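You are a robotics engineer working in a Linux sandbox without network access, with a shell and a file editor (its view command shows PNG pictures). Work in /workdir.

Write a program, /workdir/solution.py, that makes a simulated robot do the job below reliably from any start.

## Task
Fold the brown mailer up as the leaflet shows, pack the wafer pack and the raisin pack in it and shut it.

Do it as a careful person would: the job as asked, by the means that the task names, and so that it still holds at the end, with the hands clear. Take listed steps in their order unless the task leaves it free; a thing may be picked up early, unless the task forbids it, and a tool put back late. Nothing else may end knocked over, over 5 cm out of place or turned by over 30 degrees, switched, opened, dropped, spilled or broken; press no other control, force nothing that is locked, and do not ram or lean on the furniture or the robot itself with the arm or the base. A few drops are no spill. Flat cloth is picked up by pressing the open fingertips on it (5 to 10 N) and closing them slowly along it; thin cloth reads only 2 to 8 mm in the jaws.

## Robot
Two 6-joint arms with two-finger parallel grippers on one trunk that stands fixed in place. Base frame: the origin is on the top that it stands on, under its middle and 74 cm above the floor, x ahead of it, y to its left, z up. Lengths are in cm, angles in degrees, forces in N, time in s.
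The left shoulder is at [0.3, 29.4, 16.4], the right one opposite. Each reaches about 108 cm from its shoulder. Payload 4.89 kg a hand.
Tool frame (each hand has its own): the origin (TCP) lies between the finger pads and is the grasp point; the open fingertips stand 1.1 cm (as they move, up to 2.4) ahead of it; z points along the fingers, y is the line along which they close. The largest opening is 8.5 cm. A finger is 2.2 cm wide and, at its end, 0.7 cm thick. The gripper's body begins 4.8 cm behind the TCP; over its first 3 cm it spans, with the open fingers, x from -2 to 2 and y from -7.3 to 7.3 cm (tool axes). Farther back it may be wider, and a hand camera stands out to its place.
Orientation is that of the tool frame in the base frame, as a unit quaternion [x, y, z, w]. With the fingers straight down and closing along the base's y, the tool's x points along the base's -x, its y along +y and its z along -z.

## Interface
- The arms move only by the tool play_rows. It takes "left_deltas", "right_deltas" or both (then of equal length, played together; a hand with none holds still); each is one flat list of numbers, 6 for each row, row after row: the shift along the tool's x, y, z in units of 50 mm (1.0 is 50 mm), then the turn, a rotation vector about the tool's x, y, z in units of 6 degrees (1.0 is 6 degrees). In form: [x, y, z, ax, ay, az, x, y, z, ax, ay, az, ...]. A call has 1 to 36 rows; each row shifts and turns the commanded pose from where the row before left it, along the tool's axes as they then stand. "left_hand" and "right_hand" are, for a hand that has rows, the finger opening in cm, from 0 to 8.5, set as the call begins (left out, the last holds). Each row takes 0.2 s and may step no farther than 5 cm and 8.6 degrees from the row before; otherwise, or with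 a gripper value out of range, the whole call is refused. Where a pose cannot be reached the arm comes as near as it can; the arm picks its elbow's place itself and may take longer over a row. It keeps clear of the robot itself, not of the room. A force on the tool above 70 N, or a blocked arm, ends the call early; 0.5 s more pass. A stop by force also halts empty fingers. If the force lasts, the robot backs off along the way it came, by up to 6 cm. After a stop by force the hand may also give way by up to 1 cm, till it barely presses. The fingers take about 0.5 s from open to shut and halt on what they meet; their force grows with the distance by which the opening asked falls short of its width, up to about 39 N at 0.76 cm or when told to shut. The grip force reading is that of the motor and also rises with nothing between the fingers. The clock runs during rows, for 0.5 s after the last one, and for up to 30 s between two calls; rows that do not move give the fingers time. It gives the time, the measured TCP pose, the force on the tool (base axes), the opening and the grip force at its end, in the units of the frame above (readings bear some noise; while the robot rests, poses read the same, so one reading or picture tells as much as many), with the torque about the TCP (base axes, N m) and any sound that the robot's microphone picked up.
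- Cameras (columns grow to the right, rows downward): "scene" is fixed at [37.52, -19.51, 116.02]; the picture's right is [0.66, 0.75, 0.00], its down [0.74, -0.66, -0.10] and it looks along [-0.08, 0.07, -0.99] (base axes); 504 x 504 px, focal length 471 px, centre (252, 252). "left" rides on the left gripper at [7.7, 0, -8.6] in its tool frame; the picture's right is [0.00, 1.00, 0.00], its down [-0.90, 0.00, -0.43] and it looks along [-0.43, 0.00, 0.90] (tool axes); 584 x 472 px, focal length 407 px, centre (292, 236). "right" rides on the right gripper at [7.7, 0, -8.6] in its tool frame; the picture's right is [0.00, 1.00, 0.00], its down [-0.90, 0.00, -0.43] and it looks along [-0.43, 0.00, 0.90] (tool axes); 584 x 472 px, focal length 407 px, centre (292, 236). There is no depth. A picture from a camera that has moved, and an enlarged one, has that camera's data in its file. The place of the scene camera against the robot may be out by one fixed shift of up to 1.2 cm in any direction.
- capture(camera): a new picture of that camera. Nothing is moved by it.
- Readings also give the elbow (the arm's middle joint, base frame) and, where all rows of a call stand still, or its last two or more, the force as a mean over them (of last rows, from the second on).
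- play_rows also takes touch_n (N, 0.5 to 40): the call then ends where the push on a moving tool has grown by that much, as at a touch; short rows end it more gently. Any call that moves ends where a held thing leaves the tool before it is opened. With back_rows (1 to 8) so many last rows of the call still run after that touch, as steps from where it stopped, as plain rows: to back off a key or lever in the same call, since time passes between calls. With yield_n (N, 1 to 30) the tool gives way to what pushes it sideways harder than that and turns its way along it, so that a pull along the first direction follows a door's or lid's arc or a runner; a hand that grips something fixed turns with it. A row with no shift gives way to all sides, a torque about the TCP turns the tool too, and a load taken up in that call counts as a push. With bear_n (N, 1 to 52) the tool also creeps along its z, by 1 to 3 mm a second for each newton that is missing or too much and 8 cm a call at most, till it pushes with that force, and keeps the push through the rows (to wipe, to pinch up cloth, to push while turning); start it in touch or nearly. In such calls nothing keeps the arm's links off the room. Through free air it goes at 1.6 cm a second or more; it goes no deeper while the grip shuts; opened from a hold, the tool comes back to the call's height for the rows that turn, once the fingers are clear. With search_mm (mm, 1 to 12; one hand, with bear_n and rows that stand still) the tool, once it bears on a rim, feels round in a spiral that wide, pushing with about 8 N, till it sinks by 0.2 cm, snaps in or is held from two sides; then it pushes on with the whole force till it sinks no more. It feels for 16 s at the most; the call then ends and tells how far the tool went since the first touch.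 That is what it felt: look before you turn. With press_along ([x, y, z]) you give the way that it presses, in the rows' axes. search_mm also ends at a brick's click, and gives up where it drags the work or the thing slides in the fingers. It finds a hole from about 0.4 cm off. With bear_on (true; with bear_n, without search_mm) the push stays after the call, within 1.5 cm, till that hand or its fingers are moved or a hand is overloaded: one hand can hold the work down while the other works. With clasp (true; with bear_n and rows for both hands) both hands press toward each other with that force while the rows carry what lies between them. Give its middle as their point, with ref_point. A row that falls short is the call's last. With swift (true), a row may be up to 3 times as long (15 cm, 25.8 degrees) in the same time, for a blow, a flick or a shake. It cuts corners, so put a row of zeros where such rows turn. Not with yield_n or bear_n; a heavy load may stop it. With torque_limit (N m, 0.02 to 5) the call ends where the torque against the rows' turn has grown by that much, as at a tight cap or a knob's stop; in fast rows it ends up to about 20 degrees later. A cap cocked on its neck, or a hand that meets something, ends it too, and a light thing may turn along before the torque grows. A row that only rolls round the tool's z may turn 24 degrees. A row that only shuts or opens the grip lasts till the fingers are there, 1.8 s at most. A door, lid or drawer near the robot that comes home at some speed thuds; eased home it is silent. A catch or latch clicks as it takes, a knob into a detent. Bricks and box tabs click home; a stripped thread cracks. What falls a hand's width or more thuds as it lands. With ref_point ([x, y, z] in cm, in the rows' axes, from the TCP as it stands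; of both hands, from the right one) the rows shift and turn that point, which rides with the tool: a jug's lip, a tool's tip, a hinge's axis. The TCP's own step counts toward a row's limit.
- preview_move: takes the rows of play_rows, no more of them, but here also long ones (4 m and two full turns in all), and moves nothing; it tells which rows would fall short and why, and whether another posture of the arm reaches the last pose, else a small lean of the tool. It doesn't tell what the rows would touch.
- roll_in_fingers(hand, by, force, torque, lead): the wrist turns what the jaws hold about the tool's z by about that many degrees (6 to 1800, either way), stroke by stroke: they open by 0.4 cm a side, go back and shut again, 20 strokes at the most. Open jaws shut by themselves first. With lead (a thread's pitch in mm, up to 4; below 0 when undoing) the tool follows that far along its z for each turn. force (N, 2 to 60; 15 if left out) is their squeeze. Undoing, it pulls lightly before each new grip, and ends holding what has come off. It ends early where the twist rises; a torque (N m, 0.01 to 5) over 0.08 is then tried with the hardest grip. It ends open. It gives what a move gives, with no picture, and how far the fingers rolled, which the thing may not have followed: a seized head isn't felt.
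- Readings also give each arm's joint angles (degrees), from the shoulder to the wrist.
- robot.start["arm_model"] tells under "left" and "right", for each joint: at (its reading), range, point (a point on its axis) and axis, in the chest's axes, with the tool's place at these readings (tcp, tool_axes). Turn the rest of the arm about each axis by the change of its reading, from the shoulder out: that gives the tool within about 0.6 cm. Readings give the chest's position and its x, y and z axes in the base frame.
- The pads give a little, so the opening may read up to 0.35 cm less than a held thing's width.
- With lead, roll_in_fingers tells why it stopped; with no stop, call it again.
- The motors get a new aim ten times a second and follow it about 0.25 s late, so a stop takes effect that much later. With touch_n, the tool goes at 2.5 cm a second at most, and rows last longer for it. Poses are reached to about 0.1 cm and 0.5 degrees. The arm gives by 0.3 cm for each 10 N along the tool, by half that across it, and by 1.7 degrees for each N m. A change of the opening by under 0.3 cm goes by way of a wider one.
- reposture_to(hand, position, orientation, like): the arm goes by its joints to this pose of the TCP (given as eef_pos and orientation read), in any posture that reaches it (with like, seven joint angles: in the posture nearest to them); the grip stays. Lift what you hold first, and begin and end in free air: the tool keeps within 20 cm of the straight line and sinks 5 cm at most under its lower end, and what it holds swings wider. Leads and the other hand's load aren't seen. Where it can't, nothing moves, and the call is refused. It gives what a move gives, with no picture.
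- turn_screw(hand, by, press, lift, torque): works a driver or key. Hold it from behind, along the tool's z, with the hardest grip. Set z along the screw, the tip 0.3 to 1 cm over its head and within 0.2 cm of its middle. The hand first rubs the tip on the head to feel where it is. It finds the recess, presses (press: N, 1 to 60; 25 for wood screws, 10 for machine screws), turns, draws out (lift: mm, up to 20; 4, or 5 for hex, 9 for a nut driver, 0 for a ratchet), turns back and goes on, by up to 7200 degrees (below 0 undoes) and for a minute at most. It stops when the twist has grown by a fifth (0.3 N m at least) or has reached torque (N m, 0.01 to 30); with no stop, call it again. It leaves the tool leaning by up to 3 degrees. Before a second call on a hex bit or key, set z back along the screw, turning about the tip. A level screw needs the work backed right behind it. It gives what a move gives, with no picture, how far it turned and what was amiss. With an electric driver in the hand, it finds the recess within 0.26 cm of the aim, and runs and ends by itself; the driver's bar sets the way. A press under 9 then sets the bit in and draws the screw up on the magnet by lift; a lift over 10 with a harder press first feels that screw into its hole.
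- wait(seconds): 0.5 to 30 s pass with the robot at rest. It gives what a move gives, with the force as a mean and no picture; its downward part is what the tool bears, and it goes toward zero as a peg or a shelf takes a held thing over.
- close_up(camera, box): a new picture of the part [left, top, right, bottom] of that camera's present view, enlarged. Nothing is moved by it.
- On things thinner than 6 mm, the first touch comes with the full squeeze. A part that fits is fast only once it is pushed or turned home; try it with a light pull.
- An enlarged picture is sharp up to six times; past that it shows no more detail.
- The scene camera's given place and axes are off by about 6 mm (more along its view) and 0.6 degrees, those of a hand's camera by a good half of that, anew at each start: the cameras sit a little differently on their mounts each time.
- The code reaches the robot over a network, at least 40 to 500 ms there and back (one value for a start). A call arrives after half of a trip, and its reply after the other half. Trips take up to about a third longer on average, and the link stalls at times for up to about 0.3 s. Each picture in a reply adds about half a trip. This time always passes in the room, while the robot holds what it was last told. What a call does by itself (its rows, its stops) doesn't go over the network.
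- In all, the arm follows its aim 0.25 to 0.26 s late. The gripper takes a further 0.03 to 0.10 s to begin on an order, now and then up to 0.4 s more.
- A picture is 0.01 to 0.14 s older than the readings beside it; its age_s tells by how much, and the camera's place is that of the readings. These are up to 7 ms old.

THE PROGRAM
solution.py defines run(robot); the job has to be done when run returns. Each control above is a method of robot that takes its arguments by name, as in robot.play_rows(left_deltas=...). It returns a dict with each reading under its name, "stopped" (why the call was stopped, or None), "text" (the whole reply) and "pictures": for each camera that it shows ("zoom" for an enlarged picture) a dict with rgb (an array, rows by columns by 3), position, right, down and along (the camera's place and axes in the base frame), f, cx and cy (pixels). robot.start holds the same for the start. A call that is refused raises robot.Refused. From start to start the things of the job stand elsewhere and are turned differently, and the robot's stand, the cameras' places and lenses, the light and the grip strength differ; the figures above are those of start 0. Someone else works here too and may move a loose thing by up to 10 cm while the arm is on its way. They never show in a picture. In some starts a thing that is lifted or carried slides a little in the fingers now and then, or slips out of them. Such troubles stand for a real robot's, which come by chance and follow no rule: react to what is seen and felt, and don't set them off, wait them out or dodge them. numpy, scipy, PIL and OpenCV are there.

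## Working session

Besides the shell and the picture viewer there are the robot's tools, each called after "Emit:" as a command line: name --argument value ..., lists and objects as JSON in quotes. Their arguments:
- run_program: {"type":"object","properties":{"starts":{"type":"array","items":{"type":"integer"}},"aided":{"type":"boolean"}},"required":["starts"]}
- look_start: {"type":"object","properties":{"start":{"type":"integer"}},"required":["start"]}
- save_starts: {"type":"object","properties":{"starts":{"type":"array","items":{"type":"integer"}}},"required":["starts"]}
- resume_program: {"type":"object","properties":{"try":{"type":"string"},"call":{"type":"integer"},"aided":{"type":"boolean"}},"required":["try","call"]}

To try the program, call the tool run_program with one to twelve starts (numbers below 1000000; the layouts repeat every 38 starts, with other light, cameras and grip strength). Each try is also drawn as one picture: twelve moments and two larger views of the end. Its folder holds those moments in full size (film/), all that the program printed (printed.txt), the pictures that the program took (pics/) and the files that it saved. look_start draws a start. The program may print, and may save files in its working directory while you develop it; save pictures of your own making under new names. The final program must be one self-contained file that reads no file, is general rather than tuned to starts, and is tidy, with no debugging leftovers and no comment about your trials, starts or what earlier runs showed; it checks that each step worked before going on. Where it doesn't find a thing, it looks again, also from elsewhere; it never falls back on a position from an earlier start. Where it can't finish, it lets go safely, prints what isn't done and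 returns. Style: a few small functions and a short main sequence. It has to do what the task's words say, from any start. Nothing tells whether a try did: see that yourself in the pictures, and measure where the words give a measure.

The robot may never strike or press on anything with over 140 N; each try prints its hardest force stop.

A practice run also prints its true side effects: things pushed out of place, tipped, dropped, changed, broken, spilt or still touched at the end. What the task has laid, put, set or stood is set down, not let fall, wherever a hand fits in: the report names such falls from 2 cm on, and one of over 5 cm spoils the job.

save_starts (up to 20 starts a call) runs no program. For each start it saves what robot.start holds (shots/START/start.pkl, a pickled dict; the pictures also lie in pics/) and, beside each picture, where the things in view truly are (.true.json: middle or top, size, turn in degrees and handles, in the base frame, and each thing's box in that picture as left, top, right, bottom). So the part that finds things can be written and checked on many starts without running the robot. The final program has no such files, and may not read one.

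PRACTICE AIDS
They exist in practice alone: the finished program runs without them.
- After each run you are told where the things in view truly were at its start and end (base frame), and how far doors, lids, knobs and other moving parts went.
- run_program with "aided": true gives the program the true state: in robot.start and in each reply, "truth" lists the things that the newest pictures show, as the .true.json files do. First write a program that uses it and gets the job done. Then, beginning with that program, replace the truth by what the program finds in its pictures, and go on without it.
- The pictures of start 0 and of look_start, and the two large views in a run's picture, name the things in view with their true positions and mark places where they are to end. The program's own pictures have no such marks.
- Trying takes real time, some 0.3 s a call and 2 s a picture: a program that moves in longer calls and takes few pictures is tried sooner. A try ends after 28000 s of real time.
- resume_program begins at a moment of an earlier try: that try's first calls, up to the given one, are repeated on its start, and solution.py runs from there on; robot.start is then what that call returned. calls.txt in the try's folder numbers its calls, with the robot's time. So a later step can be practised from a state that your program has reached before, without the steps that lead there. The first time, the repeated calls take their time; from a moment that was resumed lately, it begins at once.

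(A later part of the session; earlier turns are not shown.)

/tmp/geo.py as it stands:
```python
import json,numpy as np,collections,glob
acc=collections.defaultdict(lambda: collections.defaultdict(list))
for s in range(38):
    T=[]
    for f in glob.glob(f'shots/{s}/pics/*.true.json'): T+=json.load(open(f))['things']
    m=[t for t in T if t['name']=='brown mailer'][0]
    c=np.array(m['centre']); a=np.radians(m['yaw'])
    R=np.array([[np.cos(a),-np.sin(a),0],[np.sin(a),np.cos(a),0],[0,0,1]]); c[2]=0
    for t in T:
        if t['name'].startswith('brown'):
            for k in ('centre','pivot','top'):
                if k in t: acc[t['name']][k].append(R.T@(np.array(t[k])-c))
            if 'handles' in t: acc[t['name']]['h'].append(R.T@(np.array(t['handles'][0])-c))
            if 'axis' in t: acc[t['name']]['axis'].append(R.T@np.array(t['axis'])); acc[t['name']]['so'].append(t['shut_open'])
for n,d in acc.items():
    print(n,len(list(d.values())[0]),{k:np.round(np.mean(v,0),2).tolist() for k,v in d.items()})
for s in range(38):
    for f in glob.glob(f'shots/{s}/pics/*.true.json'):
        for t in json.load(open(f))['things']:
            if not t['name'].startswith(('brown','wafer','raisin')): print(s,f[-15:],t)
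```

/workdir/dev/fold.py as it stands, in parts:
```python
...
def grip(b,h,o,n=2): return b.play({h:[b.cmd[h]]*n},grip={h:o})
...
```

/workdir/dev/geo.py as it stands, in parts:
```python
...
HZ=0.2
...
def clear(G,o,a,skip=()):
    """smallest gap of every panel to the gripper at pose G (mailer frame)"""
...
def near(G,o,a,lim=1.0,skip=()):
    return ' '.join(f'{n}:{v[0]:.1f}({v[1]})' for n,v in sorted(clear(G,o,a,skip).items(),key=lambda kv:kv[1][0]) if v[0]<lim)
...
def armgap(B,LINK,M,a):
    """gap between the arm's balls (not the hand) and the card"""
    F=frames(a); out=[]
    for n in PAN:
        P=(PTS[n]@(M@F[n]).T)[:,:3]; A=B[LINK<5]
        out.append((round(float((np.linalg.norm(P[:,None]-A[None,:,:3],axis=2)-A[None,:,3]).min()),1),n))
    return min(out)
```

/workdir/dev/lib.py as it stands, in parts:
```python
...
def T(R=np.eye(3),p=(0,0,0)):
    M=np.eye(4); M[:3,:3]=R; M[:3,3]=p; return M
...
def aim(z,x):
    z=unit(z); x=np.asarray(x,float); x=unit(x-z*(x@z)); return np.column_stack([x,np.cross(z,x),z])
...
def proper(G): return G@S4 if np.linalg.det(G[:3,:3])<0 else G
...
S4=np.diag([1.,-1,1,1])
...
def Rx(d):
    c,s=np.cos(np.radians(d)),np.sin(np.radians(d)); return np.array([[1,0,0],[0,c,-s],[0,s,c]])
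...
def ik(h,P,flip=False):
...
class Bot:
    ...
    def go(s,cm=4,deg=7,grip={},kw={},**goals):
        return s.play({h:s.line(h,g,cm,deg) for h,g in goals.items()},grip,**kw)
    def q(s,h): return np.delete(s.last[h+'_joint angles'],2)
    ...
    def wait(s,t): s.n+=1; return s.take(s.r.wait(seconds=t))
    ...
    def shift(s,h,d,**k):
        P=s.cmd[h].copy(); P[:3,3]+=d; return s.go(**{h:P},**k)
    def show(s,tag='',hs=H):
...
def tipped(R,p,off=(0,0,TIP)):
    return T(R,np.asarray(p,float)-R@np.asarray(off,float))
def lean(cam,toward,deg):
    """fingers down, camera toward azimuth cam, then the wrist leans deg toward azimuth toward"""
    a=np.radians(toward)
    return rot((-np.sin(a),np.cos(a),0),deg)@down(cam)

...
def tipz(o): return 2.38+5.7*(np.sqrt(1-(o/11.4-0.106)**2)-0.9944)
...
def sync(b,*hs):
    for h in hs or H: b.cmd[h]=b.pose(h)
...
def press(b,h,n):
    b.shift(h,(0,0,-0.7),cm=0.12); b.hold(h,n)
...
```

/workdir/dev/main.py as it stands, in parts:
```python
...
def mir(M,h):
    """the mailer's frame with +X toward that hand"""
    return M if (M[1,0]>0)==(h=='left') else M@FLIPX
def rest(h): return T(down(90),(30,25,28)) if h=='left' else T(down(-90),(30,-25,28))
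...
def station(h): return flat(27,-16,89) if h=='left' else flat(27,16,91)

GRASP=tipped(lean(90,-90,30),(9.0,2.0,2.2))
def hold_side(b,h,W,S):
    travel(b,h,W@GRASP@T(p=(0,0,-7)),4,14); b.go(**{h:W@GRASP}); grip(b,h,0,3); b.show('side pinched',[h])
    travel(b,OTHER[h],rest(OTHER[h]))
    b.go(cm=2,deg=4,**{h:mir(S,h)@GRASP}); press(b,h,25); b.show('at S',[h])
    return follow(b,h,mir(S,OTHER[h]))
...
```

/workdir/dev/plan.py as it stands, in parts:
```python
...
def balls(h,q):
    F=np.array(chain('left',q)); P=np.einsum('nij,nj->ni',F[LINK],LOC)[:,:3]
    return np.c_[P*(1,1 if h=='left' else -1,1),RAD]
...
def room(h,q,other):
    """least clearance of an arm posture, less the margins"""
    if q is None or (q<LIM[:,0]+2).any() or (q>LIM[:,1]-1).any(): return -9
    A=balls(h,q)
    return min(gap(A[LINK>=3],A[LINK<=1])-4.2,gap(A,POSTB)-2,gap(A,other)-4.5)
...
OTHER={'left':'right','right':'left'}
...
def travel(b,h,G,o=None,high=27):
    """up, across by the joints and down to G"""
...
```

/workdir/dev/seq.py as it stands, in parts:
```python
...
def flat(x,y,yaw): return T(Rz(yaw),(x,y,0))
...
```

```bash
cd /workdir; d=$(ls -d runs/* | tail -1); head -n -24 $d/printed.txt | cut -c1-150
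```

```text
[0] start l:36.4,13.2,16.8 e0.0,0.0,0.0 F0,-0,-0 o0.0 r:25.7,-0.7,1.6 e0.0,0.0,0.0 F-4,-4,38 o8.6 | M27.5,16.1,84 bw=88 fw=93 lbe=-32 lfe=-34 liw=2 li
[7] held l:29.7,23.7,2.6 e0.0,0.0,0.0 F-10,3,41 o0.0 | M27.5,16.0,84 
[8] ear start r:15.2,0.9,3.6 e-0.0,-0.2,-0.0 F-0,-0,-1 o0.0 |  
[9] ear r:22.2,1.6,3.5 e-0.1,-0.2,0.0 F-2,-0,0 o0.0 |  lbe=36
[10] ear r:23.9,9.1,4.3 e0.1,-0.2,-0.0 F1,-1,0 o0.0 |  bw=82 lbe=158
[11] ear r:23.9,9.2,4.3 e0.1,-0.2,-0.0 F1,-1,0 o0.0 | M27.6,16.0,84 
[12] ear done r:25.4,4.7,10.1 e-0.0,-0.2,-0.1 F-0,-0,0 o0.0 |  lbe=88
[13] ear start r:38.1,4.2,3.3 e0.1,0.1,-0.1 F-0,0,-1 o0.0 |  
[14] ear r:29.2,2.7,3.8 e-0.0,0.0,0.0 F-1,-1,0 o0.0 | M27.6,16.0,83 lfe=55
[15] ear r:29.9,8.5,5.2 e0.0,-0.0,-0.0 F-1,0,0 o0.0 |  fw=81 lfe=154
[16] ear r:29.9,8.5,5.2 e0.0,-0.0,-0.0 F-2,-1,0 o0.0 |  
[17] ear done r:28.6,5.0,10.5 e0.1,0.1,-0.1 F1,0,0 o0.0 |  lfe=86
[21] landed 0.45 0.05 True r:25.7,-4.5,2.4 e0.1,0.0,0.0 F0,1,-0 o5.01 |  
[23] touch r:25.9,-4.0,2.4 e0.2,-0.0,0.0 F0,-3,1 o5.12 |  
[24] pressed -0.55 r:25.9,-3.9,2.3 e0.1,-0.4,-0.0 F-2,-14,2 o5.28 |  
edge 0.15
[25] arc r:26.2,-0.4,8.0 e0.1,-0.1,0.3 F1,-3,5 o5.12 |  liw=55 lwt=9
[26] again r:25.9,-3.4,2.9 e0.2,0.0,0.1 F0,-0,0 o5.05 |  liw=24 lwt=0
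[27] rolled r:27.4,11.8,11.5 e-0.0,0.1,0.2 F0,-1,1 o5.05 |  lfe=88 liw=53 low=85 lwt=11
[29] off r:26.5,-2.8,16.4 e0.1,-0.1,0.1 F0,0,1 o5.05 |  lfe=86 liw=28 low=42 lwt=1
[31] (15.2, 8.6, 10) r:26.6,-1.8,10.4 e0.1,-0.1,-0.0 F1,-1,-0 o4.38 |  low=53
[32] (10.6, 9.8, 15) r:26.9,2.7,11.4 e-0.0,-0.0,0.0 F1,-1,0 o4.38 |  liw=32 low=76 lwt=3
[33] (7.7, 8.6, 22) r:27.3,5.3,9.9 e0.0,-0.1,0.1 F1,-0,1 o4.38 |  lbe=90 lfe=90 liw=42 low=90 lwt=7
[34] (6.9, 7.3, 25) r:27.5,6.1,8.6 e0.1,-0.1,0.2 F-1,-1,3 o4.38 |  lbe=96 lfe=96 liw=64 lwt=15
[35] (6.6, 5.8, 15) r:27.5,6.7,7.5 e0.1,-0.0,0.1 F0,-0,2 o4.38 |  lbe=93 lfe=93 liw=101
[36] (7.0, 4.7, 5) r:27.5,6.7,6.9 e0.1,0.1,0.2 F1,1,5 o4.41 |  lbe=89 lfe=89 liw=122 low=88 lwt=12
[37] o 3.2 r:27.5,7.0,6.7 e0.0,0.1,0.2 F1,4,2 o3.29 | M27.7,16.0,83 liw=134 low=90
[38] o 2.2 r:27.5,7.1,6.5 e0.1,0.2,0.2 F1,7,5 o2.27 |  liw=131 lwt=25
[39] o 1.4 r:27.5,7.2,6.3 e0.1,0.3,0.2 F1,12,0 o1.6 |  liw=128 lwt=35
[40] o 0 r:27.5,7.0,6.1 e0.1,0.2,0.1 F-1,4,3 o1.04 |  liw=125 lwt=52
[43] leaned r:25.2,7.2,5.1 e0.1,0.1,-0.0 F-0,-2,1 o0.94 |  fw=83 liw=122 lwt=57
   ! stopped in row 5 (right hand): the held thing left the tool; the commanded pose is now the measured one
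[45] seat 2.4 r:25.2,7.3,4.5 e0.0,0.0,0.0 F0,2,-0 o1.09 |  
[46] seat 2.0 r:25.2,7.2,4.0 e0.1,0.1,0.0 F0,3,1 o1.03 |  
[47] seat 1.6 r:25.2,7.2,3.7 e0.1,0.0,0.2 F-1,3,3 o1.03 |  liw=120 lwt=59
[48] seat 1.2 r:25.2,7.2,3.5 e0.1,0.0,0.4 F-2,0,12 o1.03 |  liw=108 lwt=72
[49] seat 0.8 r:25.3,7.2,3.3 e0.1,0.1,0.6 F-2,0,19 o0.99 |  liw=103 lwt=77
   ! heard: click, click
[50] seat 0.4 r:25.4,7.2,3.2 e0.2,0.1,0.9 F-5,1,30 o1.06 |  liw=100 lwt=81
[52] seated l:29.9,23.6,2.6 e0.2,-0.0,0.0 F-2,-2,39 o0.0 r:29.2,6.7,11.1 e-0.1,0.0,0.0 F-1,-0,-0 o3.06 |  bw=83 fw=83 lbe=90 lfe=90 liw=99 low=90 lwt=
[56] side pinched r:26.2,7.0,4.3 e0.2,-0.0,0.0 F2,4,-0 o0.96 | M27.7,15.9,83 
[61] at S r:26.2,-25.0,4.2 e0.0,0.0,0.0 F-2,2,27 o0.89 | M26.9,-16.0,89 
[62] ear start l:16.7,0.2,3.6 e0.1,-0.1,-0.1 F-0,0,1 o0.0 |  
[63] ear l:23.7,-1.1,3.4 e0.1,0.0,-0.1 F-0,-1,0 o0.0 |  
[64] ear l:24.2,-8.8,4.2 e0.0,0.0,-0.1 F0,1,0 o0.0 | M26.9,-16.1,89 
[65] ear l:24.2,-8.8,4.2 e0.0,0.0,-0.1 F1,0,0 o0.0 |  
[66] ear done l:26.4,-4.5,10.0 e0.1,0.1,-0.1 F-1,0,-1 o0.0 |  
[67] ear start l:38.7,-5.6,3.3 e-0.1,-0.2,-0.2 F0,-0,0 o0.0 |  
[68] ear l:30.2,-2.9,3.8 e-0.1,-0.1,0.0 F1,1,-1 o0.0 |  
[69] ear l:30.1,-8.9,5.2 e-0.1,-0.1,-0.1 F-1,1,0 o0.0 | M27.0,-16.1,89 
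[70] ear l:30.1,-8.9,5.2 e-0.1,-0.1,-0.1 F-1,1,-0 o0.0 | M27.0,-16.1,88 
[71] ear done l:29.2,-5.2,10.5 e-0.1,-0.1,-0.1 F1,-1,-0 o0.0 | M27.0,-16.1,89 
[75] landed 0.45 0.08 True l:27.8,4.7,2.4 e0.2,0.1,0.0 F1,-1,-0 o5.06 |  
[77] touch l:27.8,3.9,2.4 e0.2,-0.0,-0.0 F0,3,1 o5.06 |  
[78] pressed -0.74 l:27.8,3.7,2.3 e0.2,0.3,-0.0 F-1,13,3 o5.26 | M27.0,-16.2,89 
```

```bash
cd /workdir; cat >> dev/main.py <<'E'
def lid_frame(W,lid=-18,bw=84): return W@T(Rx(bw),(0,5.65,HZ))@T(Rx(lid),(0,6.28,0))
def wing_pose(x,n,o=5,s=4.9,beta=22):
    R=aim((*-cs(beta),0),(*cs(beta+90),0))
    return tipped(R,(x,s,n-o/2),(0,0,tipz(o)))
WING=[(16,-3.2),(11.9,-3.2),(12,-1.2),(11.7,0.7),(10.5,2.3),(8.4,3.2),(6.5,3.3),(5.5,2.5)]
def wing(b,h,W,high=27):
    F=lid_frame(W()); travel(b,h,F@wing_pose(*WING[0]),5,high)
    for k in WING[1:]: b.go(cm=1,**{h:F@wing_pose(*k)}); b.show(f'wing {k}',[h])
    for o in (3,1.5,0.8): b.go(cm=0.5,grip={h:o},**{h:F@wing_pose(5.3,o/2+0.15,o)}); b.show(f'wing o {o}',[h])
    b.wait(2); b.show('waited',[h])
    b.go(cm=0.8,grip={h:5},**{h:[F@wing_pose(*k) for k in ((5.5,2.5),(6.5,3.3),(8.4,3.2),(13,3.2))]}); b.show('wing done')
E
cat > /tmp/w/e7.py <<'E'
import sys; sys.path.insert(0,'/workdir/dev')
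from main import *
import geo
W=mir(station('right'),'right'); qh=ik('left',proper(W@FLIPX@GRASP@S4))
a=dict(bw=84,fw=84,lid=-18,**{s+k:90 for s in 'lr' for k in ('ow','wt','iw','be','fe')})
F=lid_frame(np.eye(4))
for k,th in zip(WING,(0,0,0,30,60,90,120,140)):
    G=F@wing_pose(*k); q=ik('right',proper(W@G))
    best=min(range(0,175,3),key=lambda t:t if geo.clear(G,5,dict(a,rlw=t),[n for n in geo.PAN if n!='rlw'])['rlw'][0]>0 and t>=th-20 else 999)
    print(k,best,geo.near(G,5,dict(a,rlw=best),2),np.round(q),round(room('right',q,balls('left',qh)),1))
print(geo.near(GRASP,0.9,dict(a,rlw=99),3))
E
python /tmp/w/e7.py
```

```text
(16, -3.2) 0  [ 28.  74. 167. -60.  41. 129.] -9
(11.9, -3.2) 0 rlw:1.1(knuckle-) [ 41.  54. 159. 278.  52. 138.] -9
(12, -1.2) 6 rlw:0.1(back-) [ 37.  51. 160. 273.  49. 136.] -9
(11.7, 0.7) 33 rlw:0.1(back-) [ 35.  46. 159. 267.  47. 134.] -3.5
(10.5, 2.3) 63 rlw:0.1(pad-) [ 35.  41. 157. 260.  47. 135.] -1.2
(8.4, 3.2) 99 rlw:0.1(pad-) lid:1.6(pad+) [ 39.  38. 153. 254.  50. 137.] 1.3
(6.5, 3.3) 126 rlw:0.1(pad-) lid:1.5(pad+) [ 42.  38. 149. 252.  53. 138.] 3.1
(5.5, 2.5) 144 rlw:0.0(pad-) [ 45.  38. 148. 252.  56. 140.] 3.7
rlw:-0.3(cam) riw:-0.1(pad-) row:-0.0(pad+) rbe:0.3(pad+) rfe:0.3(pad+) rwt:0.5(knuckle-) base:1.3(pad-) table:1.6(pad+) fw:2.1(block) bw:2.8(pad-)
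```

```bash
cd /workdir; cat > /tmp/w/e8.py <<'E'
import sys; sys.path.insert(0,'/workdir/dev')
from main import *
import geo
a=dict(bw=84,fw=84,lid=-18,**{s+k:90 for s in 'lr' for k in ('ow','wt','iw','be','fe')})
for y in (2,0,-1,-2): print(y,geo.near(tipped(lean(90,-90,30),(9,y,2.2)),0.9,dict(a,rlw=99),3))
GR=tipped(lean(90,-90,30),(9,0,2.2))
F=lid_frame(np.eye(4))
for beta in (22,32):
  for M in ((27,16,91),(27,16,105),(27,16,120),(27,8,110),(27,8,125),(27,0,120),(27,0,135)):
    W=mir(flat(*M),'right'); qh=ik('left',proper(W@FLIPX@GR@S4)); r=[]
    for k in WING: r.append(round(room('right',ik('right',proper(W@F@wing_pose(*k,beta=beta))),balls('left',qh)),1))
    print(beta,M,np.round(qh),geo.armgap(balls('left',qh),LINK,W,a),r)
E
python /tmp/w/e8.py
```

```text
2 rlw:-0.3(cam) riw:-0.1(pad-) row:-0.0(pad+) rbe:0.3(pad+) rfe:0.3(pad+) rwt:0.5(knuckle-) base:1.3(pad-) table:1.6(pad+) fw:2.1(block) bw:2.8(pad-)
0 riw:-0.1(pad-) row:-0.1(pad+) rbe:0.3(pad+) rfe:0.3(pad+) rwt:0.5(knuckle-) rlw:1.1(cam) fw:1.2(link-) base:1.3(pad-) table:1.6(pad+)
-1 riw:-0.1(pad-) row:-0.1(pad+) rfe:0.3(pad+) fw:0.4(knuckle-) rwt:0.5(knuckle-) rbe:0.8(pad+) base:1.3(pad-) table:1.6(pad+) rlw:2.0(cam)
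-2 fw:-0.5(knuckle-) riw:-0.1(pad-) row:-0.1(pad+) rfe:0.3(pad+) rwt:0.5(knuckle-) base:1.3(pad-) table:1.6(pad+) rbe:1.7(pad+) rlw:2.9(cam)
22 (27, 16, 91) [  6.   0. 137. 107.  87.   6.] (4.9, 'tf') [-9, -9, -9, np.float64(-3.5), np.float64(-1.2), np.float64(1.3), np.float64(3.1), np.float64(3.7)]
22 (27, 16, 105) [  1.  -5. 142. 108.  82.  14.] (2.7, 'llw') [-9, -9, -9, np.float64(-1.3), np.float64(1.4), np.float64(4.2), np.float64(6.2), np.float64(6.7)]
22 (27, 16, 120) [ -4. -12. 148. 108.  77.  23.] (0.2, 'llw') [np.float64(4.9), np.float64(3.1), np.float64(4.8), np.float64(6.2), np.float64(7.1), np.float64(7.7), np.float64(8.0), np.float64(7.7)]
22 (27, 8, 110) [ 13.  -1. 139. 113.  74.  30.] (8.4, 'llw') [np.float64(-4.1), -9, np.float64(-2.5), np.float64(-1.1), np.float64(-0.4), np.float64(-0.9), np.float64(-1.4), np.float64(-2.0)]
22 (27, 8, 125) [ 11.  -7. 146. 117.  69.  42.] (9.5, 'llw') [np.float64(4.8), np.float64(5.3), np.float64(7.7), np.float64(9.6), np.float64(10.3), np.float64(10.0), np.float64(8.6), np.float64(8.4)]
22 (27, 0, 120) [ 25.   4. 137. 122.  66.  51.] (16.0, 'fw') [np.float64(-3.6), np.float64(-4.1), np.float64(-1.4), np.float64(0.8), np.float64(2.6), np.float64(3.9), np.float64(4.6), np.float64(4.1)]
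22 (27, 0, 135) [ 25.   0. 144. 133.  62.  68.] (16.0, 'fw') [np.float64(7.8), np.float64(5.6), np.float64(7.8), np.float64(9.4), np.float64(10.5), np.float64(10.0), np.float64(8.6), np.float64(8.4)]
32 (27, 16, 91) [  6.   0. 137. 107.  87.   6.] (4.9, 'tf') [-9, np.float64(-2.4), np.float64(-1.7), np.float64(-0.3), np.float64(1.9), np.float64(4.3), np.float64(5.3), np.float64(4.7)]
32 (27, 16, 105) [  1.  -5. 142. 108.  82.  14.] (2.7, 'llw') [-9, -9, -9, np.float64(-1.2), np.float64(1.3), np.float64(3.8), np.float64(5.6), np.float64(6.0)]
32 (27, 16, 120) [ -4. -12. 148. 108.  77.  23.] (0.2, 'llw') [np.float64(1.9), np.float64(0.8), np.float64(2.7), np.float64(4.4), np.float64(5.9), np.float64(7.1), np.float64(7.8), np.float64(7.5)]
32 (27, 8, 110) [ 13.  -1. 139. 113.  74.  30.] (8.4, 'llw') [-9, -9, -9, -9, np.float64(-2.8), np.float64(-2.1), np.float64(-1.6), np.float64(-1.9)]
32 (27, 8, 125) [ 11.  -7. 146. 117.  69.  42.] (9.5, 'llw') [np.float64(4.1), np.float64(4.1), np.float64(5.5), np.float64(6.8), np.float64(7.4), np.float64(7.3), np.float64(6.7), np.float64(5.7)]
32 (27, 0, 120) [ 25.   4. 137. 122.  66.  51.] (16.0, 'fw') [np.float64(-4.7), np.float64(-4.4), np.float64(-2.3), np.float64(-0.3), np.float64(1.7), np.float64(3.3), np.float64(4.0), np.float64(2.9)]
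32 (27, 0, 135) [ 25.   0. 144. 133.  62.  68.] (16.0, 'fw') [np.float64(5.8), np.float64(3.8), np.float64(6.2), np.float64(8.2), np.float64(9.4), np.float64(9.8), np.float64(8.6), np.float64(8.4)]
```

```bash
cd /workdir; python - <<'E'
s=open('dev/main.py').read()
s=s.replace("GRASP=tipped(lean(90,-90,30),(9.0,2.0,2.2))","GRASP=tipped(lean(90,-90,30),(9.0,0.3,2.2))")
s+='''
def wing_station(h): return flat(27,-7,50) if h=='left' else flat(27,7,130)
'''
open('dev/main.py','w').write(s)
E
cat > solution.py <<'E'
import sys; sys.path.insert(0,'/workdir/dev')
from main import *
def run(robot):
    b=Bot(robot); b.show('start'); A,B='left','right'
    travel(b,A,rest(A))
    G=tipped(lean(90,-90,30),(9.0,2.0,2.2)); b.cmd[B]=proper(mir(station(A),B)@G); 
    b.shift(B,(0,0,0.3)); b.show('eased',[B]); sync(b,B)
    S=wing_station(A); b.go(cm=2,deg=4,**{B:S@np.linalg.inv(station(A))@b.cmd[B]}); b.show('turned',[B])
    wing(b,A,lambda:mir(S,A))
    robot.close_up(camera='scene',box=[150,150,400,400])
    W=hold_side(b,A,mir(S,A),wing_station(B)); wing(b,B,W)
    robot.close_up(camera='scene',box=[150,150,400,400])
E
```

```text
(no output)
```

Emit:
resume_program --try "runs/069_start5" --call 180 --aided true

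```text
start 5: the program ran to its end; ended at 408 s after 23 calls; force stops 1, the hardest at 79 N; side effects: mailer right side is still touched; mailer right inner is still touched; picture: runs/070_start5/film.png
truly, at the start (base frame, cm): brown mailer middle [29.7, -0.6, 0.2], turned 94.0 degrees; wafer pack middle [29.3, -33.9, 0.9], turned 156.0 degrees; brown mailer inside top [29.3, -0.7, 0.3], turned 94.0 degrees; raisin pack middle [23.6, 42.6, 0.9], turned -154.0 degrees; brown mailer right front ear middle [37.5, 11.4, 0.2], turned to -0.0 degrees (shut 90.0, open 0.0); brown mailer right inner wall middle [28.3, 18.7, 0.2], turned to 0.0 degrees (shut 90.0, open 0.0); brown mailer right wall top middle [28.6, 15.3, 0.2], turned to 0.0 degrees (shut 90.0, open 0.0); brown mailer left front ear middle [39.1, -11.5, 0.2], turned to -0.0 degrees (shut 90.0, open 0.0); brown mailer right outer wall middle [28.8, 11.8, 0.2], turned to -0.0 degrees (shut 90.0, open 0.0); brown mailer front wall middle [38.4, 0.0, 0.2], turned to 0.0 degrees (shut 90.0, open 0.0); brown mailer left inner wall middle [31.0, -20.0, 0.2], turned to 0.0 degrees (shut 90.0, open 0.0); brown mailer left wall top middle [30.8, -16.6, 0.2], turned to 0.0 degrees (shut 90.0, open 0.0); brown mailer left outer wall middle [30.6, -13.1, 0.2], turned to -0.0 degrees (shut 90.0, open 0.0); brown mailer right back ear middle [20.2, 10.2, 0.2], turned to 0.0 degrees (shut 90.0, open 0.0)
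truly, at the end (base frame, cm): brown mailer middle [25.8, -8.4, 3.1], turned 50.0 degrees; wafer pack middle [29.3, -33.9, 0.9], turned 156.0 degrees; brown mailer inside top [25.5, -8.2, 3.3], turned 50.0 degrees; raisin pack middle [23.6, 42.6, 0.9], turned -154.0 degrees; brown mailer right inner wall middle [31.7, -1.8, 5.7], turned to 96.7 degrees (shut 90.0, open 0.0); brown mailer right outer wall middle [32.1, -1.3, 5.5], turned to 89.6 degrees (shut 90.0, open 0.0); brown mailer right wall top middle [32.3, -1.5, 8.7], turned to 83.7 degrees (shut 90.0, open 0.0); brown mailer right front ear middle [34.6, -3.8, 5.4], turned to 89.5 degrees (shut 90.0, open 0.0); brown mailer left wall top middle [20.8, -15.3, 10.2], turned to 76.9 degrees (shut 90.0, open 0.0); brown mailer left lid wing middle [13.6, -10.7, 15.8], turned to 0.2 degrees (shut 90.0, open 0.0); brown mailer left inner wall middle [20.7, -15.0, 7.1], turned to 102.3 degrees (shut 90.0, open 0.0); brown mailer left back ear middle [17.8, -13.1, 7.3], turned to 89.5 degrees (shut 90.0, open 0.0); brown mailer left outer wall middle [20.2, -15.6, 7.0], turned to 89.6 degrees (shut 90.0, open 0.0); brown mailer left front ear middle [23.1, -17.6, 6.8], turned to 89.5 degrees (shut 90.0, open 0.0); brown mailer lid middle [20.4, -2.7, 14.9], turned to -20.9 degrees (shut 90.0, open 0.0); brown mailer front wall middle [30.7, -12.3, 5.7], turned to 83.9 degrees (shut 90.0, open 0.0)
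truly, parts that move: brown mailer right front ear turns from 90 (shut) to 0 (open) degrees: -0 at the start, -0 to 89.5 on the way, 89.5 at the end; brown mailer right inner wall turns from 90 (shut) to 0 (open) degrees: 0 at the start, 0 to 134.4 on the way, 96.7 at the end; brown mailer right wall top turns from 90 (shut) to 0 (open) degrees: 0 at the start, 0 to 83.7 on the way, 83.7 at the end; brown mailer left front ear turns from 90 (shut) to 0 (open) degrees: -0 at the start, -34.4 to 153.7 on the way, 89.5 at the end; brown mailer right outer wall turns from 90 (shut) to 0 (open) degrees: -0 at the start, -0 to 89.8 on the way, 89.6 at the end; brown mailer front wall turns from 90 (shut) to 0 (open) degrees: 0 at the start, 0 to 92.9 on the way, 83.9 at the end; brown mailer left inner wall turns from 90 (shut) to 0 (open) degrees: 0 at the start, 0 to 134.4 on the way, 102.3 at the end; brown mailer left wall top turns from 90 (shut) to 0 (open) degrees: 0 at the start, -1.3 to 80.9 on the way, 76.9 at the end
[0] start l:29.8,-7.2,11.2 e0.0,0.0,0.0 F0,-0,-0 o2.96 r:26.3,-25.1,4.0 e0.0,0.0,0.0 F-0,0,20 o0.92 | M26.9,-16.1,89 bw=84 fw=84 lbe=90 lfe=90 liw=100 low=90 lwt=80 lid=-19 riw=97 tf=2
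[3] eased r:26.2,-25.1,3.9 e0.2,-0.1,-0.7 F2,0,14 o0.92 |  
[4] turned r:20.8,-13.8,3.9 e0.1,-0.2,-0.0 F0,-6,20 o0.92 | M26.9,-7.2,50 
[6] wing (11.9, -3.2) l:25.3,12.6,9.5 e0.0,0.1,0.1 F-1,-1,1 o5.07 | M26.9,-7.1,50 
[7] wing (12, -1.2) l:26.7,11.4,10.2 e-0.0,0.0,0.1 F0,1,-0 o5.07 |  rlw=3
[8] wing (11.7, 0.7) l:27.8,10.0,11.0 e-0.1,-0.0,0.1 F-0,2,-0 o5.07 | M27.0,-7.1,50 tilt1 lid=-11 rlw=16
[9] wing (10.5, 2.3) l:28.2,8.3,11.5 e-0.0,0.1,-0.0 F0,2,-0 o5.07 | M27.0,-7.1,50 tilt2 lid=-6 rlw=34
[10] wing (8.4, 3.2) l:27.5,6.2,12.0 e-0.0,0.2,0.1 F1,3,-1 o5.11 |  lid=-9 rlw=80
[11] wing (6.5, 3.3) l:26.2,4.6,12.1 e-0.1,0.0,0.1 F1,2,-0 o5.11 | M27.0,-7.1,50 tilt1 lid=-18 rlw=122
[12] wing (5.5, 2.5) l:25.1,4.3,11.7 e-0.1,0.0,0.1 F0,0,0 o5.11 |  lid=-21 rlw=136
[13] wing o 3 l:25.1,4.2,11.8 e-0.1,0.0,0.1 F-0,-0,1 o3.04 | M26.9,-7.0,50 tilt1 lid=-27 rlw=143
[14] wing o 1.5 l:25.3,4.3,11.8 e-0.0,0.1,0.0 F0,-0,-0 o1.55 | M26.9,-7.0,50 lid=-22 rlw=158
[15] wing o 0.8 l:25.3,4.3,11.8 e-0.0,0.1,0.0 F1,-1,0 o0.73 | M27.0,-7.1,50 lid=-19 rlw=172
[16] waited l:25.3,4.3,11.8 e-0.0,0.1,0.0 F0,0,0 o0.73 |  
[17] wing done l:30.4,9.6,11.9 e-0.1,-0.0,-0.0 F0,0,-0 o5.01 r:20.7,-13.6,3.9 e0.1,-0.0,-0.0 F1,-1,13 o0.92 | M26.9,-7.0,50 bw=84 fw=84 lbe=90 lfe=90 liw=100 low=90 lwt=80 lid=-21 riw=97 rlw=98 tf=2
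[21] side pinched l:33.3,-0.6,4.3 e-0.2,0.0,0.1 F2,1,0 o0.96 | M26.9,-7.1,50 rfe=90 row=90 rwt=82
   ! stopped in row 4 (left hand): the force on the tool passed its limit at 79 N (the readings are from after the stop); the commanded pose is now the measured one
[22] FAIL l:32.4,-1.9,6.2 e-1.0,-1.3,1.9 F-0,1,-0 o0.96 r:20.9,-13.1,14.9 e0.2,0.5,-12.1 F-1,1,1 o0.02 | M25.7,-8.5,50 tilt7 fw=84 lbe=90 lfe=90 liw=102 low=90 lwt=77 lid=-21 rfe=90 riw=97 row=90 rwt=84
```

```bash
cd /workdir; python - <<'E'
s=open('dev/main.py').read()
s=s.replace("""    travel(b,OTHER[h],rest(OTHER[h]))
    b.go(cm=2,deg=4,**{h:mir(S,h)@GRASP}); press(b,h,25)""","""    let_go(b,OTHER[h])
    b.go(cm=2,deg=4,**{h:mir(S,h)@GRASP}); press(b,h,n)""").replace("def hold_side(b,h,W,S):","""def let_go(b,h):
    if b.last[h+'_opening']>0.2: grip(b,h,3,3); sync(b,h); b.go(**{h:b.cmd[h]@T(p=(0,0,-7))})
    travel(b,h,rest(h))
def hold_side(b,h,W,S,n=25):""")
open('dev/main.py','w').write(s)
E
cat > /tmp/w/e9.py <<'E'
import sys; sys.path.insert(0,'/workdir/dev')
from main import *
import geo
a=dict(bw=84,fw=84,lid=-21,rlw=98,llw=98,**{s+k:90 for s in 'lr' for k in ('ow','wt','iw','be','fe')})
def flap_pose(F,th,x,c,d=0.9,o=0.3):
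    R=aim((0,-1,0),(c,0,0))
    return F@T(Rx(th),(0,10.96,0))@tipped(R,(x,d,0),(0,0,tipz(o)))
F=lid_frame(np.eye(4),-21)
for M in ((27,7,130),(27,7,110),(27,7,90),(27,0,90),(27,14,90)):
  W=mir(flat(*M),'right'); qh=ik('left',proper(W@FLIPX@GRASP@S4))
  for c in (1,-1):
    r=[]
    for th in (0,30,60,90,105,120):
        G=flap_pose(F,th,3,c); q=ik('right',proper(W@G)); r.append((round(float(room('right',q,balls('left',qh))),1),np.round(q[[3,4,5]]).astype(int).tolist() if q is not None else None))
    print(M,c,r)
for th in (0,60,90,105,120): print(th,geo.near(flap_pose(F,th,3,1),0.3,dict(a,tf=th),2))
E
python /tmp/w/e9.py
```

```text
(27, 7, 130) 1 [(6.9, [147, 97, -75]), (7.1, [109, 89, -79]), (4.5, [77, 85, -83]), (-0.9, [50, 84, -87]), (-1.1, [38, 83, -89]), (-1.0, [27, 83, -90])]
(27, 7, 130) -1 [(4.6, [147, 97, 105]), (7.1, [109, 89, 101]), (3.0, [77, 85, 97]), (-1.7, [50, 84, 93]), (-3.3, [38, 83, 91]), (-3.9, [27, 83, 90])]
(27, 7, 110) 1 [(-1.5, [140, 110, -43]), (7.1, [110, 88, -54]), (4.5, [81, 76, -67]), (-0.8, [54, 69, -79]), (-0.7, [42, 68, -85]), (-1.0, [30, 68, -91])]
(27, 7, 110) -1 [(-1.5, [140, 110, 137]), (7.1, [110, 88, 126]), (3.0, [81, 76, 113]), (-1.7, [54, 69, 101]), (-3.3, [42, 68, 95]), (-3.9, [30, 68, 89])]
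(27, 7, 90) 1 [(-5.7, [126, 116, -15]), (4.9, [111, 87, -30]), (3.5, [89, 67, -48]), (-0.8, [62, 55, -69]), (-0.5, [48, 53, -81]), (-1.0, [34, 52, -92])]
(27, 7, 90) -1 [(-5.7, [126, 116, 165]), (4.9, [111, 87, 150]), (0.8, [89, 67, 132]), (-1.7, [62, 55, 111]), (-3.3, [48, 53, 99]), (-3.9, [34, 52, 88])]
(27, 0, 90) 1 [(-4.2, [127, 116, -18]), (6.1, [109, 88, -35]), (4.5, [87, 69, -54]), (-0.8, [62, 60, -73]), (-0.5, [51, 58, -83]), (-1.0, [39, 58, -92])]
(27, 0, 90) -1 [(-4.2, [127, 116, 162]), (6.1, [109, 88, 145]), (2.0, [87, 69, 126]), (-1.7, [62, 60, 107]), (-3.3, [51, 58, 97]), (-3.9, [39, 58, 88])]
(27, 14, 90) 1 [(-6.9, [124, 116, -13]), (4.4, [110, 87, -26]), (1.8, [90, 65, -43]), (-0.9, [61, 51, -66]), (-0.5, [45, 48, -79]), (-1.0, [28, 47, -93])]
(27, 14, 90) -1 [(-6.9, [124, 116, 167]), (3.8, [110, 87, 154]), (-0.3, [90, 65, 137]), (-1.7, [61, 51, 114]), (-3.3, [45, 48, 101]), (-3.9, [28, 47, 87])]
0 tf:-0.0(pad-) lid:0.8(pad-)
60 tf:-0.0(pad-) lid:0.8(pad-)
90 tf:-0.0(pad-) lid:0.8(pad+)
105 tf:-0.0(pad-) lid:0.5(pad+)
120 tf:-0.0(pad-) lid:0.2(pad+)
```

```bash
cd /workdir; cat >> dev/main.py <<'E'
ALONG=aim((0,-1,0),(1,0,0))
def corner(W,lid): return lid_frame(W,lid)@T(p=(4.5,10.96,0))
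def flap_pose(C,th,s,n=0,o=0.3): return C@T(Rx(th))@tipped(ALONG,(0,s,n),(0,0,tipz(o)))
def flap(b,h,W,lid=-21):
    C=corner(W(),lid); travel(b,h,flap_pose(C,0,8,0,7),7,30); b.go(**{h:flap_pose(C,0,1.2,0,0.3)}); b.show('over flap',[h]); grip(b,h,0,3); b.show('flap pinched',[h])
    for A in ((20,40,60),(80,100,120)): b.go(cm=1.5,**{h:[flap_pose(C,a,1.2) for a in A]}); b.show('flap',[h])
    b.wait(2); b.go(cm=1.5,**{h:[flap_pose(C,a,1.2) for a in (100,85,70)]}); b.show('flap',[h]); grip(b,h,3.4); b.show('flap',[h])
    b.go(**{h:[flap_pose(C,70,7.5),flap_pose(C,35,8),flap_pose(C,0,4,1.2,3.4)]}); b.show('above',[h])
    for s in (1,0,-1.5,-3.2): b.go(cm=1,**{h:flap_pose(C,0,s,1.2,3.4)}); b.show(f'down {s}',[h])
    for o in (2,0): b.go(cm=0.5,grip={h:o},**{h:flap_pose(C,0,-3.2,0.15+o*0.3,o)}); b.show(f'flap o {o}',[h])
def straddle(C,phi,d=3.2):
    """the pose and the opening with one fingertip on the lid and one on the flap"""
    o=2*d*np.sin(np.radians(phi/2))+0.3
    return C@T(Rx(-phi/2))@tipped(ALONG,(0,-d*np.cos(np.radians(phi/2)),0),(0,0,tipz(o))),o
def shut(b,h,W,lid=-21):
    C=lambda e:corner(W,96-e)
    for E in ((105,90,75),(60,45)): b.go(cm=1.5,**{h:[flap_pose(C(e),0,-3.2,0.15) for e in E]}); b.show('swing',[h])
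    for phi in (20,36,52,68):
        G,o=straddle(C(45),phi); b.go(cm=0.5,deg=3,grip={h:o},**{h:G}); b.show(f'phi {phi}',[h])
    for e in (35,25): b.go(cm=0.7,**{h:straddle(C(e),68)[0]}); b.show(f'e {e}',[h])
    def tip(e,pitch,o):
        R=Rx(pitch-e)@ALONG; return C(e)@tipped(R,(0,-3.2,-0.15),(0,-o/2*np.sign(ALONG[2,1]),tipz(o)))
    b.go(cm=0.7,deg=4,grip={h:5},**{h:tip(25,70,5)}); b.show('let flap go',[h])
    b.go(cm=0.7,deg=4,grip={h:7},**{h:tip(25,90,7)}); b.show('let flap go',[h])
    for e in (15,8,4,0,-2): b.go(cm=0.4,**{h:tip(e,90,7)}); b.show(f'e {e}',[h])
    b.wait(2); b.shift(h,(0,0,10)); b.show('shut'); b.wait(5); b.show('later')
E
python - <<'E'
import sys; sys.path.insert(0,'/workdir/dev')
from main import *
import geo
a=dict(bw=84,fw=84,lid=-21,rlw=98,llw=98,**{s+k:90 for s in 'lr' for k in ('ow','wt','iw','be','fe')})
W=mir(wing_station('right'),'right'); qh=ik('left',proper(W@FLIPX@GRASP@S4)); I=np.eye(4)
def rep(t,G,o,qh=qh,**k):
    q=ik('right',proper(W@G)); print(t,geo.near(G,o,dict(a,**k),1.0),np.round(q),round(room('right',q,balls('left',qh)),1))
C=corner(I,-21)
rep('pre',flap_pose(C,0,8,0,7),7)
for th in (0,90,120): rep(th,flap_pose(C,th,1.2),0.3,tf=th)
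rep('out',flap_pose(C,70,7.5),3.4,tf=68); rep('out',flap_pose(C,35,8),3.4,tf=68); rep('above',flap_pose(C,0,4,1.2,3.4),3.4,tf=68)
rep('down',flap_pose(C,0,-3.2,1.2,3.4),3.4,tf=138)
qr=ik('left',rest('left'))
for e in (90,45): rep(f'swing {e}',flap_pose(corner(I,96-e),0,-3.2,0.15),0.6,qr,lid=96-e,tf=178)
for e in (45,25): rep(f'straddle {e}',*straddle(corner(I,96-e),68),qr,lid=96-e,tf=112)
def tip(e,pitch,o):
    R=Rx(pitch-e)@ALONG; return corner(I,96-e)@tipped(R,(0,-3.2,-0.15),(0,-o/2*np.sign(ALONG[2,1]),tipz(o)))
for e,p,o in ((25,59,3.9),(25,70,5),(25,90,7),(0,90,7)): rep(f'tip {e}',tip(e,p,o),o,qr,lid=96-e,tf=100); print(tip(e,p,o)[:3])
print(straddle(corner(I,71),68)[0][:3])
E
```

```text
pre  [ 55. -30. 137. 133.  97. -76.] 8.3
0 tf:-0.0(pad-) [ 54. -21. 141. 146.  96. -78.] 8.4
90 tf:-0.0(pad-) rlw:0.8(knuckle+) [ 46.  31.  81.  50.  85. -87.] 0.6
120 tf:-0.0(pad-) lid:0.5(pad+) rlw:0.8(knuckle+) [ 45.  49.  71.  27.  85. -90.] 0.3
out  [ 46.  21.  80.  59.  86. -86.] 5.0
out  [ 48.  -7. 107.  92.  89. -82.] 9.8
above  [ 54. -24. 138. 140.  96. -78.] 8.4
down tf:-0.1(pad+) lid:0.3(pad-) [ 52. -12. 142. 156.  96. -79.] 7.3
swing 90 lid:-0.0(pad-) tf:0.0(pad-) [ 48.  -1. 119. 117.  90. -82.] 11.8
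swing 45 lid:-0.0(pad-) tf:0.0(pad-) [ 45.  34.  77.  66.  86. -86.] 3.2
straddle 45 tf:-0.0(pad+) lid:-0.0(pad-) [ 46.  15. 103. 106.  89. -84.] 4.7
straddle 25 tf:-0.0(pad+) lid:-0.0(pad-) [ 45.  30.  86.  84.  87. -85.] 2.9
tip 25 table:-1.4(wrist) fw:-1.0(link+) lid:-0.5(pad-) tf:-0.5(pad-) base:0.3(palm) rlw:1.0(knuckle+) [ 45.  73.  39.  13.  85. -91.] 11.3
[[ 1.    0.    0.    4.5 ]
 [ 0.    0.16  0.99 -2.58]
 [ 0.   -0.99  0.16  7.58]]
tip 25 table:-7.3(wrist) fw:-1.5(palm) base:-1.5(palm) lid:-0.4(pad-) tf:-0.4(back-) [ 45.  78.  37.   6.  85. -92.] 9.2
[[ 1.    0.    0.    4.5 ]
 [ 0.    0.34  0.94 -1.77]
 [ 0.   -0.94  0.34  6.8 ]]
tip 25 table:-16.0(wrist) base:-2.1(palm) fw:-2.0(palm) tf:-0.7(link-) lid:-0.5(pad-) riw:0.7(body) rlw:0.9(link-) rfe:0.9(body) [ 45.  83.  43.  -4.  86. -93.] 5.5
[[ 1.    0.    0.    4.5 ]
 [ 0.    0.64  0.77  0.34]
 [ 0.   -0.77  0.64  6.14]]
tip 0 table:-24.0(wrist) tf:-0.8(knuckle-) bw:-0.7(link+) base:-0.3(palm) lid:-0.3(pad+) fw:0.4(palm) rlw:0.8(knuckle-) [ 48.  89.  68. -23.  90. -98.] 2.2
[[ 1.    0.    0.    4.5 ]
 [ 0.    1.   -0.    2.05]
 [ 0.    0.    1.    4.97]]
[[ 1.    0.    0.    4.5 ]
 [ 0.   -0.86  0.52 -3.42]
 [ 0.   -0.52 -0.86 10.73]]
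```

```bash
cd /workdir; sed -i 's/R=Rx(pitch-e)@ALONG/R=Rx(e-pitch)@ALONG/' dev/main.py; cat > solution.py <<'E'
import sys; sys.path.insert(0,'/workdir/dev')
from main import *
def run(robot):
    b=Bot(robot); b.show('start'); A,B='left','right'
    S=wing_station(A)
    W=hold_side(b,A,mir(S,A),wing_station(B)); wing(b,B,W)
    flap(b,B,W); W=W(); let_go(b,A); b.show('free'); shut(b,B,W)
    robot.close_up(camera='scene',box=[150,150,400,400])
E
```

```text
(no output)
```

Emit:
resume_program --try "runs/070_start5" --call 197 --aided true

```text
start 5: the program ran to its end; ended at 516 s after 63 calls; force stops 0; side effects: none; picture: runs/071_start5/film.png
truly, at the start (base frame, cm): brown mailer middle [29.7, -0.6, 0.2], turned 94.0 degrees; wafer pack middle [29.3, -33.9, 0.9], turned 156.0 degrees; brown mailer inside top [29.3, -0.7, 0.3], turned 94.0 degrees; raisin pack middle [23.6, 42.6, 0.9], turned -154.0 degrees; brown mailer right front ear middle [37.5, 11.4, 0.2], turned to -0.0 degrees (shut 90.0, open 0.0); brown mailer right inner wall middle [28.3, 18.7, 0.2], turned to 0.0 degrees (shut 90.0, open 0.0); brown mailer right wall top middle [28.6, 15.3, 0.2], turned to 0.0 degrees (shut 90.0, open 0.0); brown mailer left front ear middle [39.1, -11.5, 0.2], turned to -0.0 degrees (shut 90.0, open 0.0); brown mailer right outer wall middle [28.8, 11.8, 0.2], turned to -0.0 degrees (shut 90.0, open 0.0); brown mailer front wall middle [38.4, 0.0, 0.2], turned to 0.0 degrees (shut 90.0, open 0.0); brown mailer left inner wall middle [31.0, -20.0, 0.2], turned to 0.0 degrees (shut 90.0, open 0.0); brown mailer left wall top middle [30.8, -16.6, 0.2], turned to 0.0 degrees (shut 90.0, open 0.0); brown mailer left outer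 wall middle [30.6, -13.1, 0.2], turned to -0.0 degrees (shut 90.0, open 0.0); brown mailer right back ear middle [20.2, 10.2, 0.2], turned to 0.0 degrees (shut 90.0, open 0.0)
truly, at the end (base frame, cm): brown mailer middle [21.8, 2.5, 0.2], turned 125.0 degrees; wafer pack middle [29.3, -33.9, 0.9], turned 156.0 degrees; brown mailer inside top [21.4, 2.3, 0.3], turned 125.0 degrees; raisin pack middle [23.6, 42.6, 0.9], turned -154.0 degrees; brown mailer tuck flap middle [23.2, 3.5, 15.6], turned to 69.0 degrees (shut 90.0, open 0.0); brown mailer front wall middle [26.6, 6.0, 3.3], turned to 83.9 degrees (shut 90.0, open 0.0); brown mailer left lid wing middle [25.0, -4.9, 10.1], turned to 97.3 degrees (shut 90.0, open 0.0); brown mailer lid middle [18.8, 0.4, 11.2], turned to 35.0 degrees (shut 90.0, open 0.0); brown mailer left wall top middle [27.0, -4.8, 6.5], turned to 78.5 degrees (shut 90.0, open 0.0); brown mailer left front ear middle [29.8, -2.8, 3.4], turned to 89.5 degrees (shut 90.0, open 0.0); brown mailer right lid wing middle [15.9, 8.0, 10.1], turned to 97.2 degrees (shut 90.0, open 0.0); brown mailer left inner wall middle [26.8, -4.5, 3.5], turned to 100.7 degrees (shut 90.0, open 0.0); brown mailer left outer wall middle [27.2, -5.1, 3.3], turned to 89.6 degrees (shut 90.0, open 0.0); brown mailer right wall top middle [16.5, 9.9, 6.5], turned to 81.2 degrees (shut 90.0, open 0.0); brown mailer right front ear middle [19.4, 11.9, 3.4], turned to 89.5 degrees (shut 90.0, open 0.0); brown mailer right inner wall middle [16.8, 9.5, 3.5], turned to 98.1 degrees (shut 90.0, open 0.0)
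truly, parts that move: brown mailer right front ear turns from 90 (shut) to 0 (open) degrees: -0 at the start, -0 to 90 on the way, 89.5 at the end; brown mailer right inner wall turns from 90 (shut) to 0 (open) degrees: 0 at the start, 0 to 98.1 on the way, 98.1 at the end; brown mailer right wall top turns from 90 (shut) to 0 (open) degrees: 0 at the start, 0 to 82.7 on the way, 81.2 at the end; brown mailer left front ear turns from 90 (shut) to 0 (open) degrees: -0 at the start, -0 to 89.5 on the way, 89.5 at the end; brown mailer right outer wall turns from 90 (shut) to 0 (open) degrees: -0 at the start, -0 to 90.4 on the way, 89.6 at the end; brown mailer front wall turns from 90 (shut) to 0 (open) degrees: 0 at the start, 0 to 83.9 on the way, 83.9 at the end; brown mailer left inner wall turns from 90 (shut) to 0 (open) degrees: 0 at the start, 0 to 100.7 on the way, 100.7 at the end; brown mailer left wall top turns from 90 (shut) to 0 (open) degrees: 0 at the start, 0 to 80 on the way, 78.5 at the end
.9,-2.1,19.3 e0.1,0.3,0.1 F-0,2,-0 o0.31 | M27.2,7.0,130 tf=58
[30] flap r:24.3,-1.0,16.3 e0.2,0.3,0.3 F4,3,10 o0.31 |  lid=-18 tf=116
[32] flap r:23.3,-1.8,18.9 e0.1,0.3,0.1 F-1,-2,3 o0.31 |  tf=69
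[33] flap r:23.4,-1.8,18.9 e0.2,0.3,0.1 F0,-0,0 o3.4 |  tf=64
[34] above r:20.1,-4.6,22.4 e0.1,0.2,0.0 F0,-0,-0 o3.4 |  
[35] down 1 r:21.0,-3.8,19.7 e0.0,0.2,0.0 F0,-0,1 o3.4 |  tf=72
[36] down 0 r:21.4,-3.5,18.9 e0.0,0.2,0.1 F-1,-0,3 o3.4 |  tf=89
[37] down -1.5 r:22.0,-3.0,17.7 e0.1,0.2,0.2 F-1,1,5 o3.43 |  lid=-16 tf=116
[38] down -3.2 r:22.7,-2.4,17.5 e0.2,0.4,1.5 F1,-4,36 o3.75 |  lid=-10
[39] flap o 2 r:22.3,-2.7,17.8 e0.2,0.3,1.9 F-0,-5,46 o2.65 |  lid=-15
[40] flap o 0 r:21.9,-3.0,17.7 e0.2,0.3,2.1 F-2,-6,47 o2.6 |  lid=-18
[44] free l:30.0,24.9,27.9 e0.0,-0.1,-0.1 F-1,0,0 o3.0 r:21.9,-3.0,17.7 e0.1,0.3,2.1 F-3,-7,48 o2.6 | M27.3,7.1,130 bw=83 fw=84 lbe=90 liw=101 llw=98 low=90 lwt=79 lid=-18 rbe=89 riw=98 rlw=97 rwt=81 tf=116
[45] swing r:27.4,1.6,16.4 e0.1,0.3,0.2 F0,1,3 o0.69 | M26.5,6.5,130 tilt31 lwt=78 lid=69
   ! stopped in row 4 (right hand): the held thing left the tool; the commanded pose is now the measured one
[46] swing r:28.7,2.7,15.4 e0.0,0.0,0.0 F-1,-0,1 o0.0 | M22.8,3.4,129 lid=53 tf=71
[47] phi 20 r:30.8,4.2,13.6 e0.0,0.0,0.0 F-1,0,0 o1.38 | M22.5,3.1,128 tf=74
[48] phi 36 r:30.9,4.3,13.6 e0.0,0.1,-0.0 F1,-0,1 o2.29 | M22.3,3.0,127 lid=51 tf=76
[49] phi 52 r:31.0,4.5,13.7 e-0.0,0.1,-0.0 F0,-0,-0 o3.09 | M22.1,2.8,126 
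[50] phi 68 r:31.1,4.5,13.9 e-0.0,0.0,0.1 F-0,0,0 o3.88 | M21.8,2.6,126 lid=48 tf=78
[51] e 35 r:31.9,5.1,12.3 e-0.0,-0.0,-0.0 F0,1,0 o3.88 | M21.8,2.5,126 lid=35 tf=69
[52] e 25 r:32.7,5.7,10.8 e0.1,-0.1,0.0 F-1,-0,-0 o3.88 |  
[53] let flap go r:33.0,6.0,11.0 e0.1,0.1,0.0 F0,-1,0 o5.0 |  
[54] let flap go r:33.1,6.2,11.6 e-0.1,-0.0,0.1 F0,-0,0 o6.99 | M21.8,2.5,125 
[55] e 15 r:33.7,6.5,10.3 e0.0,-0.0,0.0 F-0,1,-0 o6.99 |  
[56] e 8 r:33.8,6.7,9.3 e0.1,0.0,0.1 F-0,-1,-1 o6.99 |  
[57] e 4 r:33.8,6.8,8.7 e-0.0,0.1,-0.1 F-1,-0,-0 o6.99 |  
[58] e 0 r:33.8,6.7,8.2 e-0.1,-0.0,0.0 F-0,-0,0 o6.99 |  
[59] e -2 r:33.9,6.7,8.0 e0.0,-0.0,0.0 F1,-0,-0 o6.99 |  
[61] shut l:30.0,24.9,27.9 e0.0,-0.1,-0.1 F-0,0,0 o3.0 r:33.7,6.6,18.1 e-0.2,-0.1,0.2 F1,-0,-0 o6.99 |  fw=84 lbe=90 liw=101 llw=97 low=90 lwt=78 lid=35 rfe=90 riw=98 rlw=97 rwt=81 tf=69
[62] later l:30.0,24.9,27.9 e0.0,-0.1,-0.1 F1,0,-0 o3.0 r:33.7,6.6,18.0 e-0.1,-0.1,0.1 F0,-1,1 o6.99 |  fw=84 lbe=90 liw=101 llw=97 low=90 lwt=78 lid=35 rfe=90 riw=98 rlw=97 rwt=81 tf=69
```

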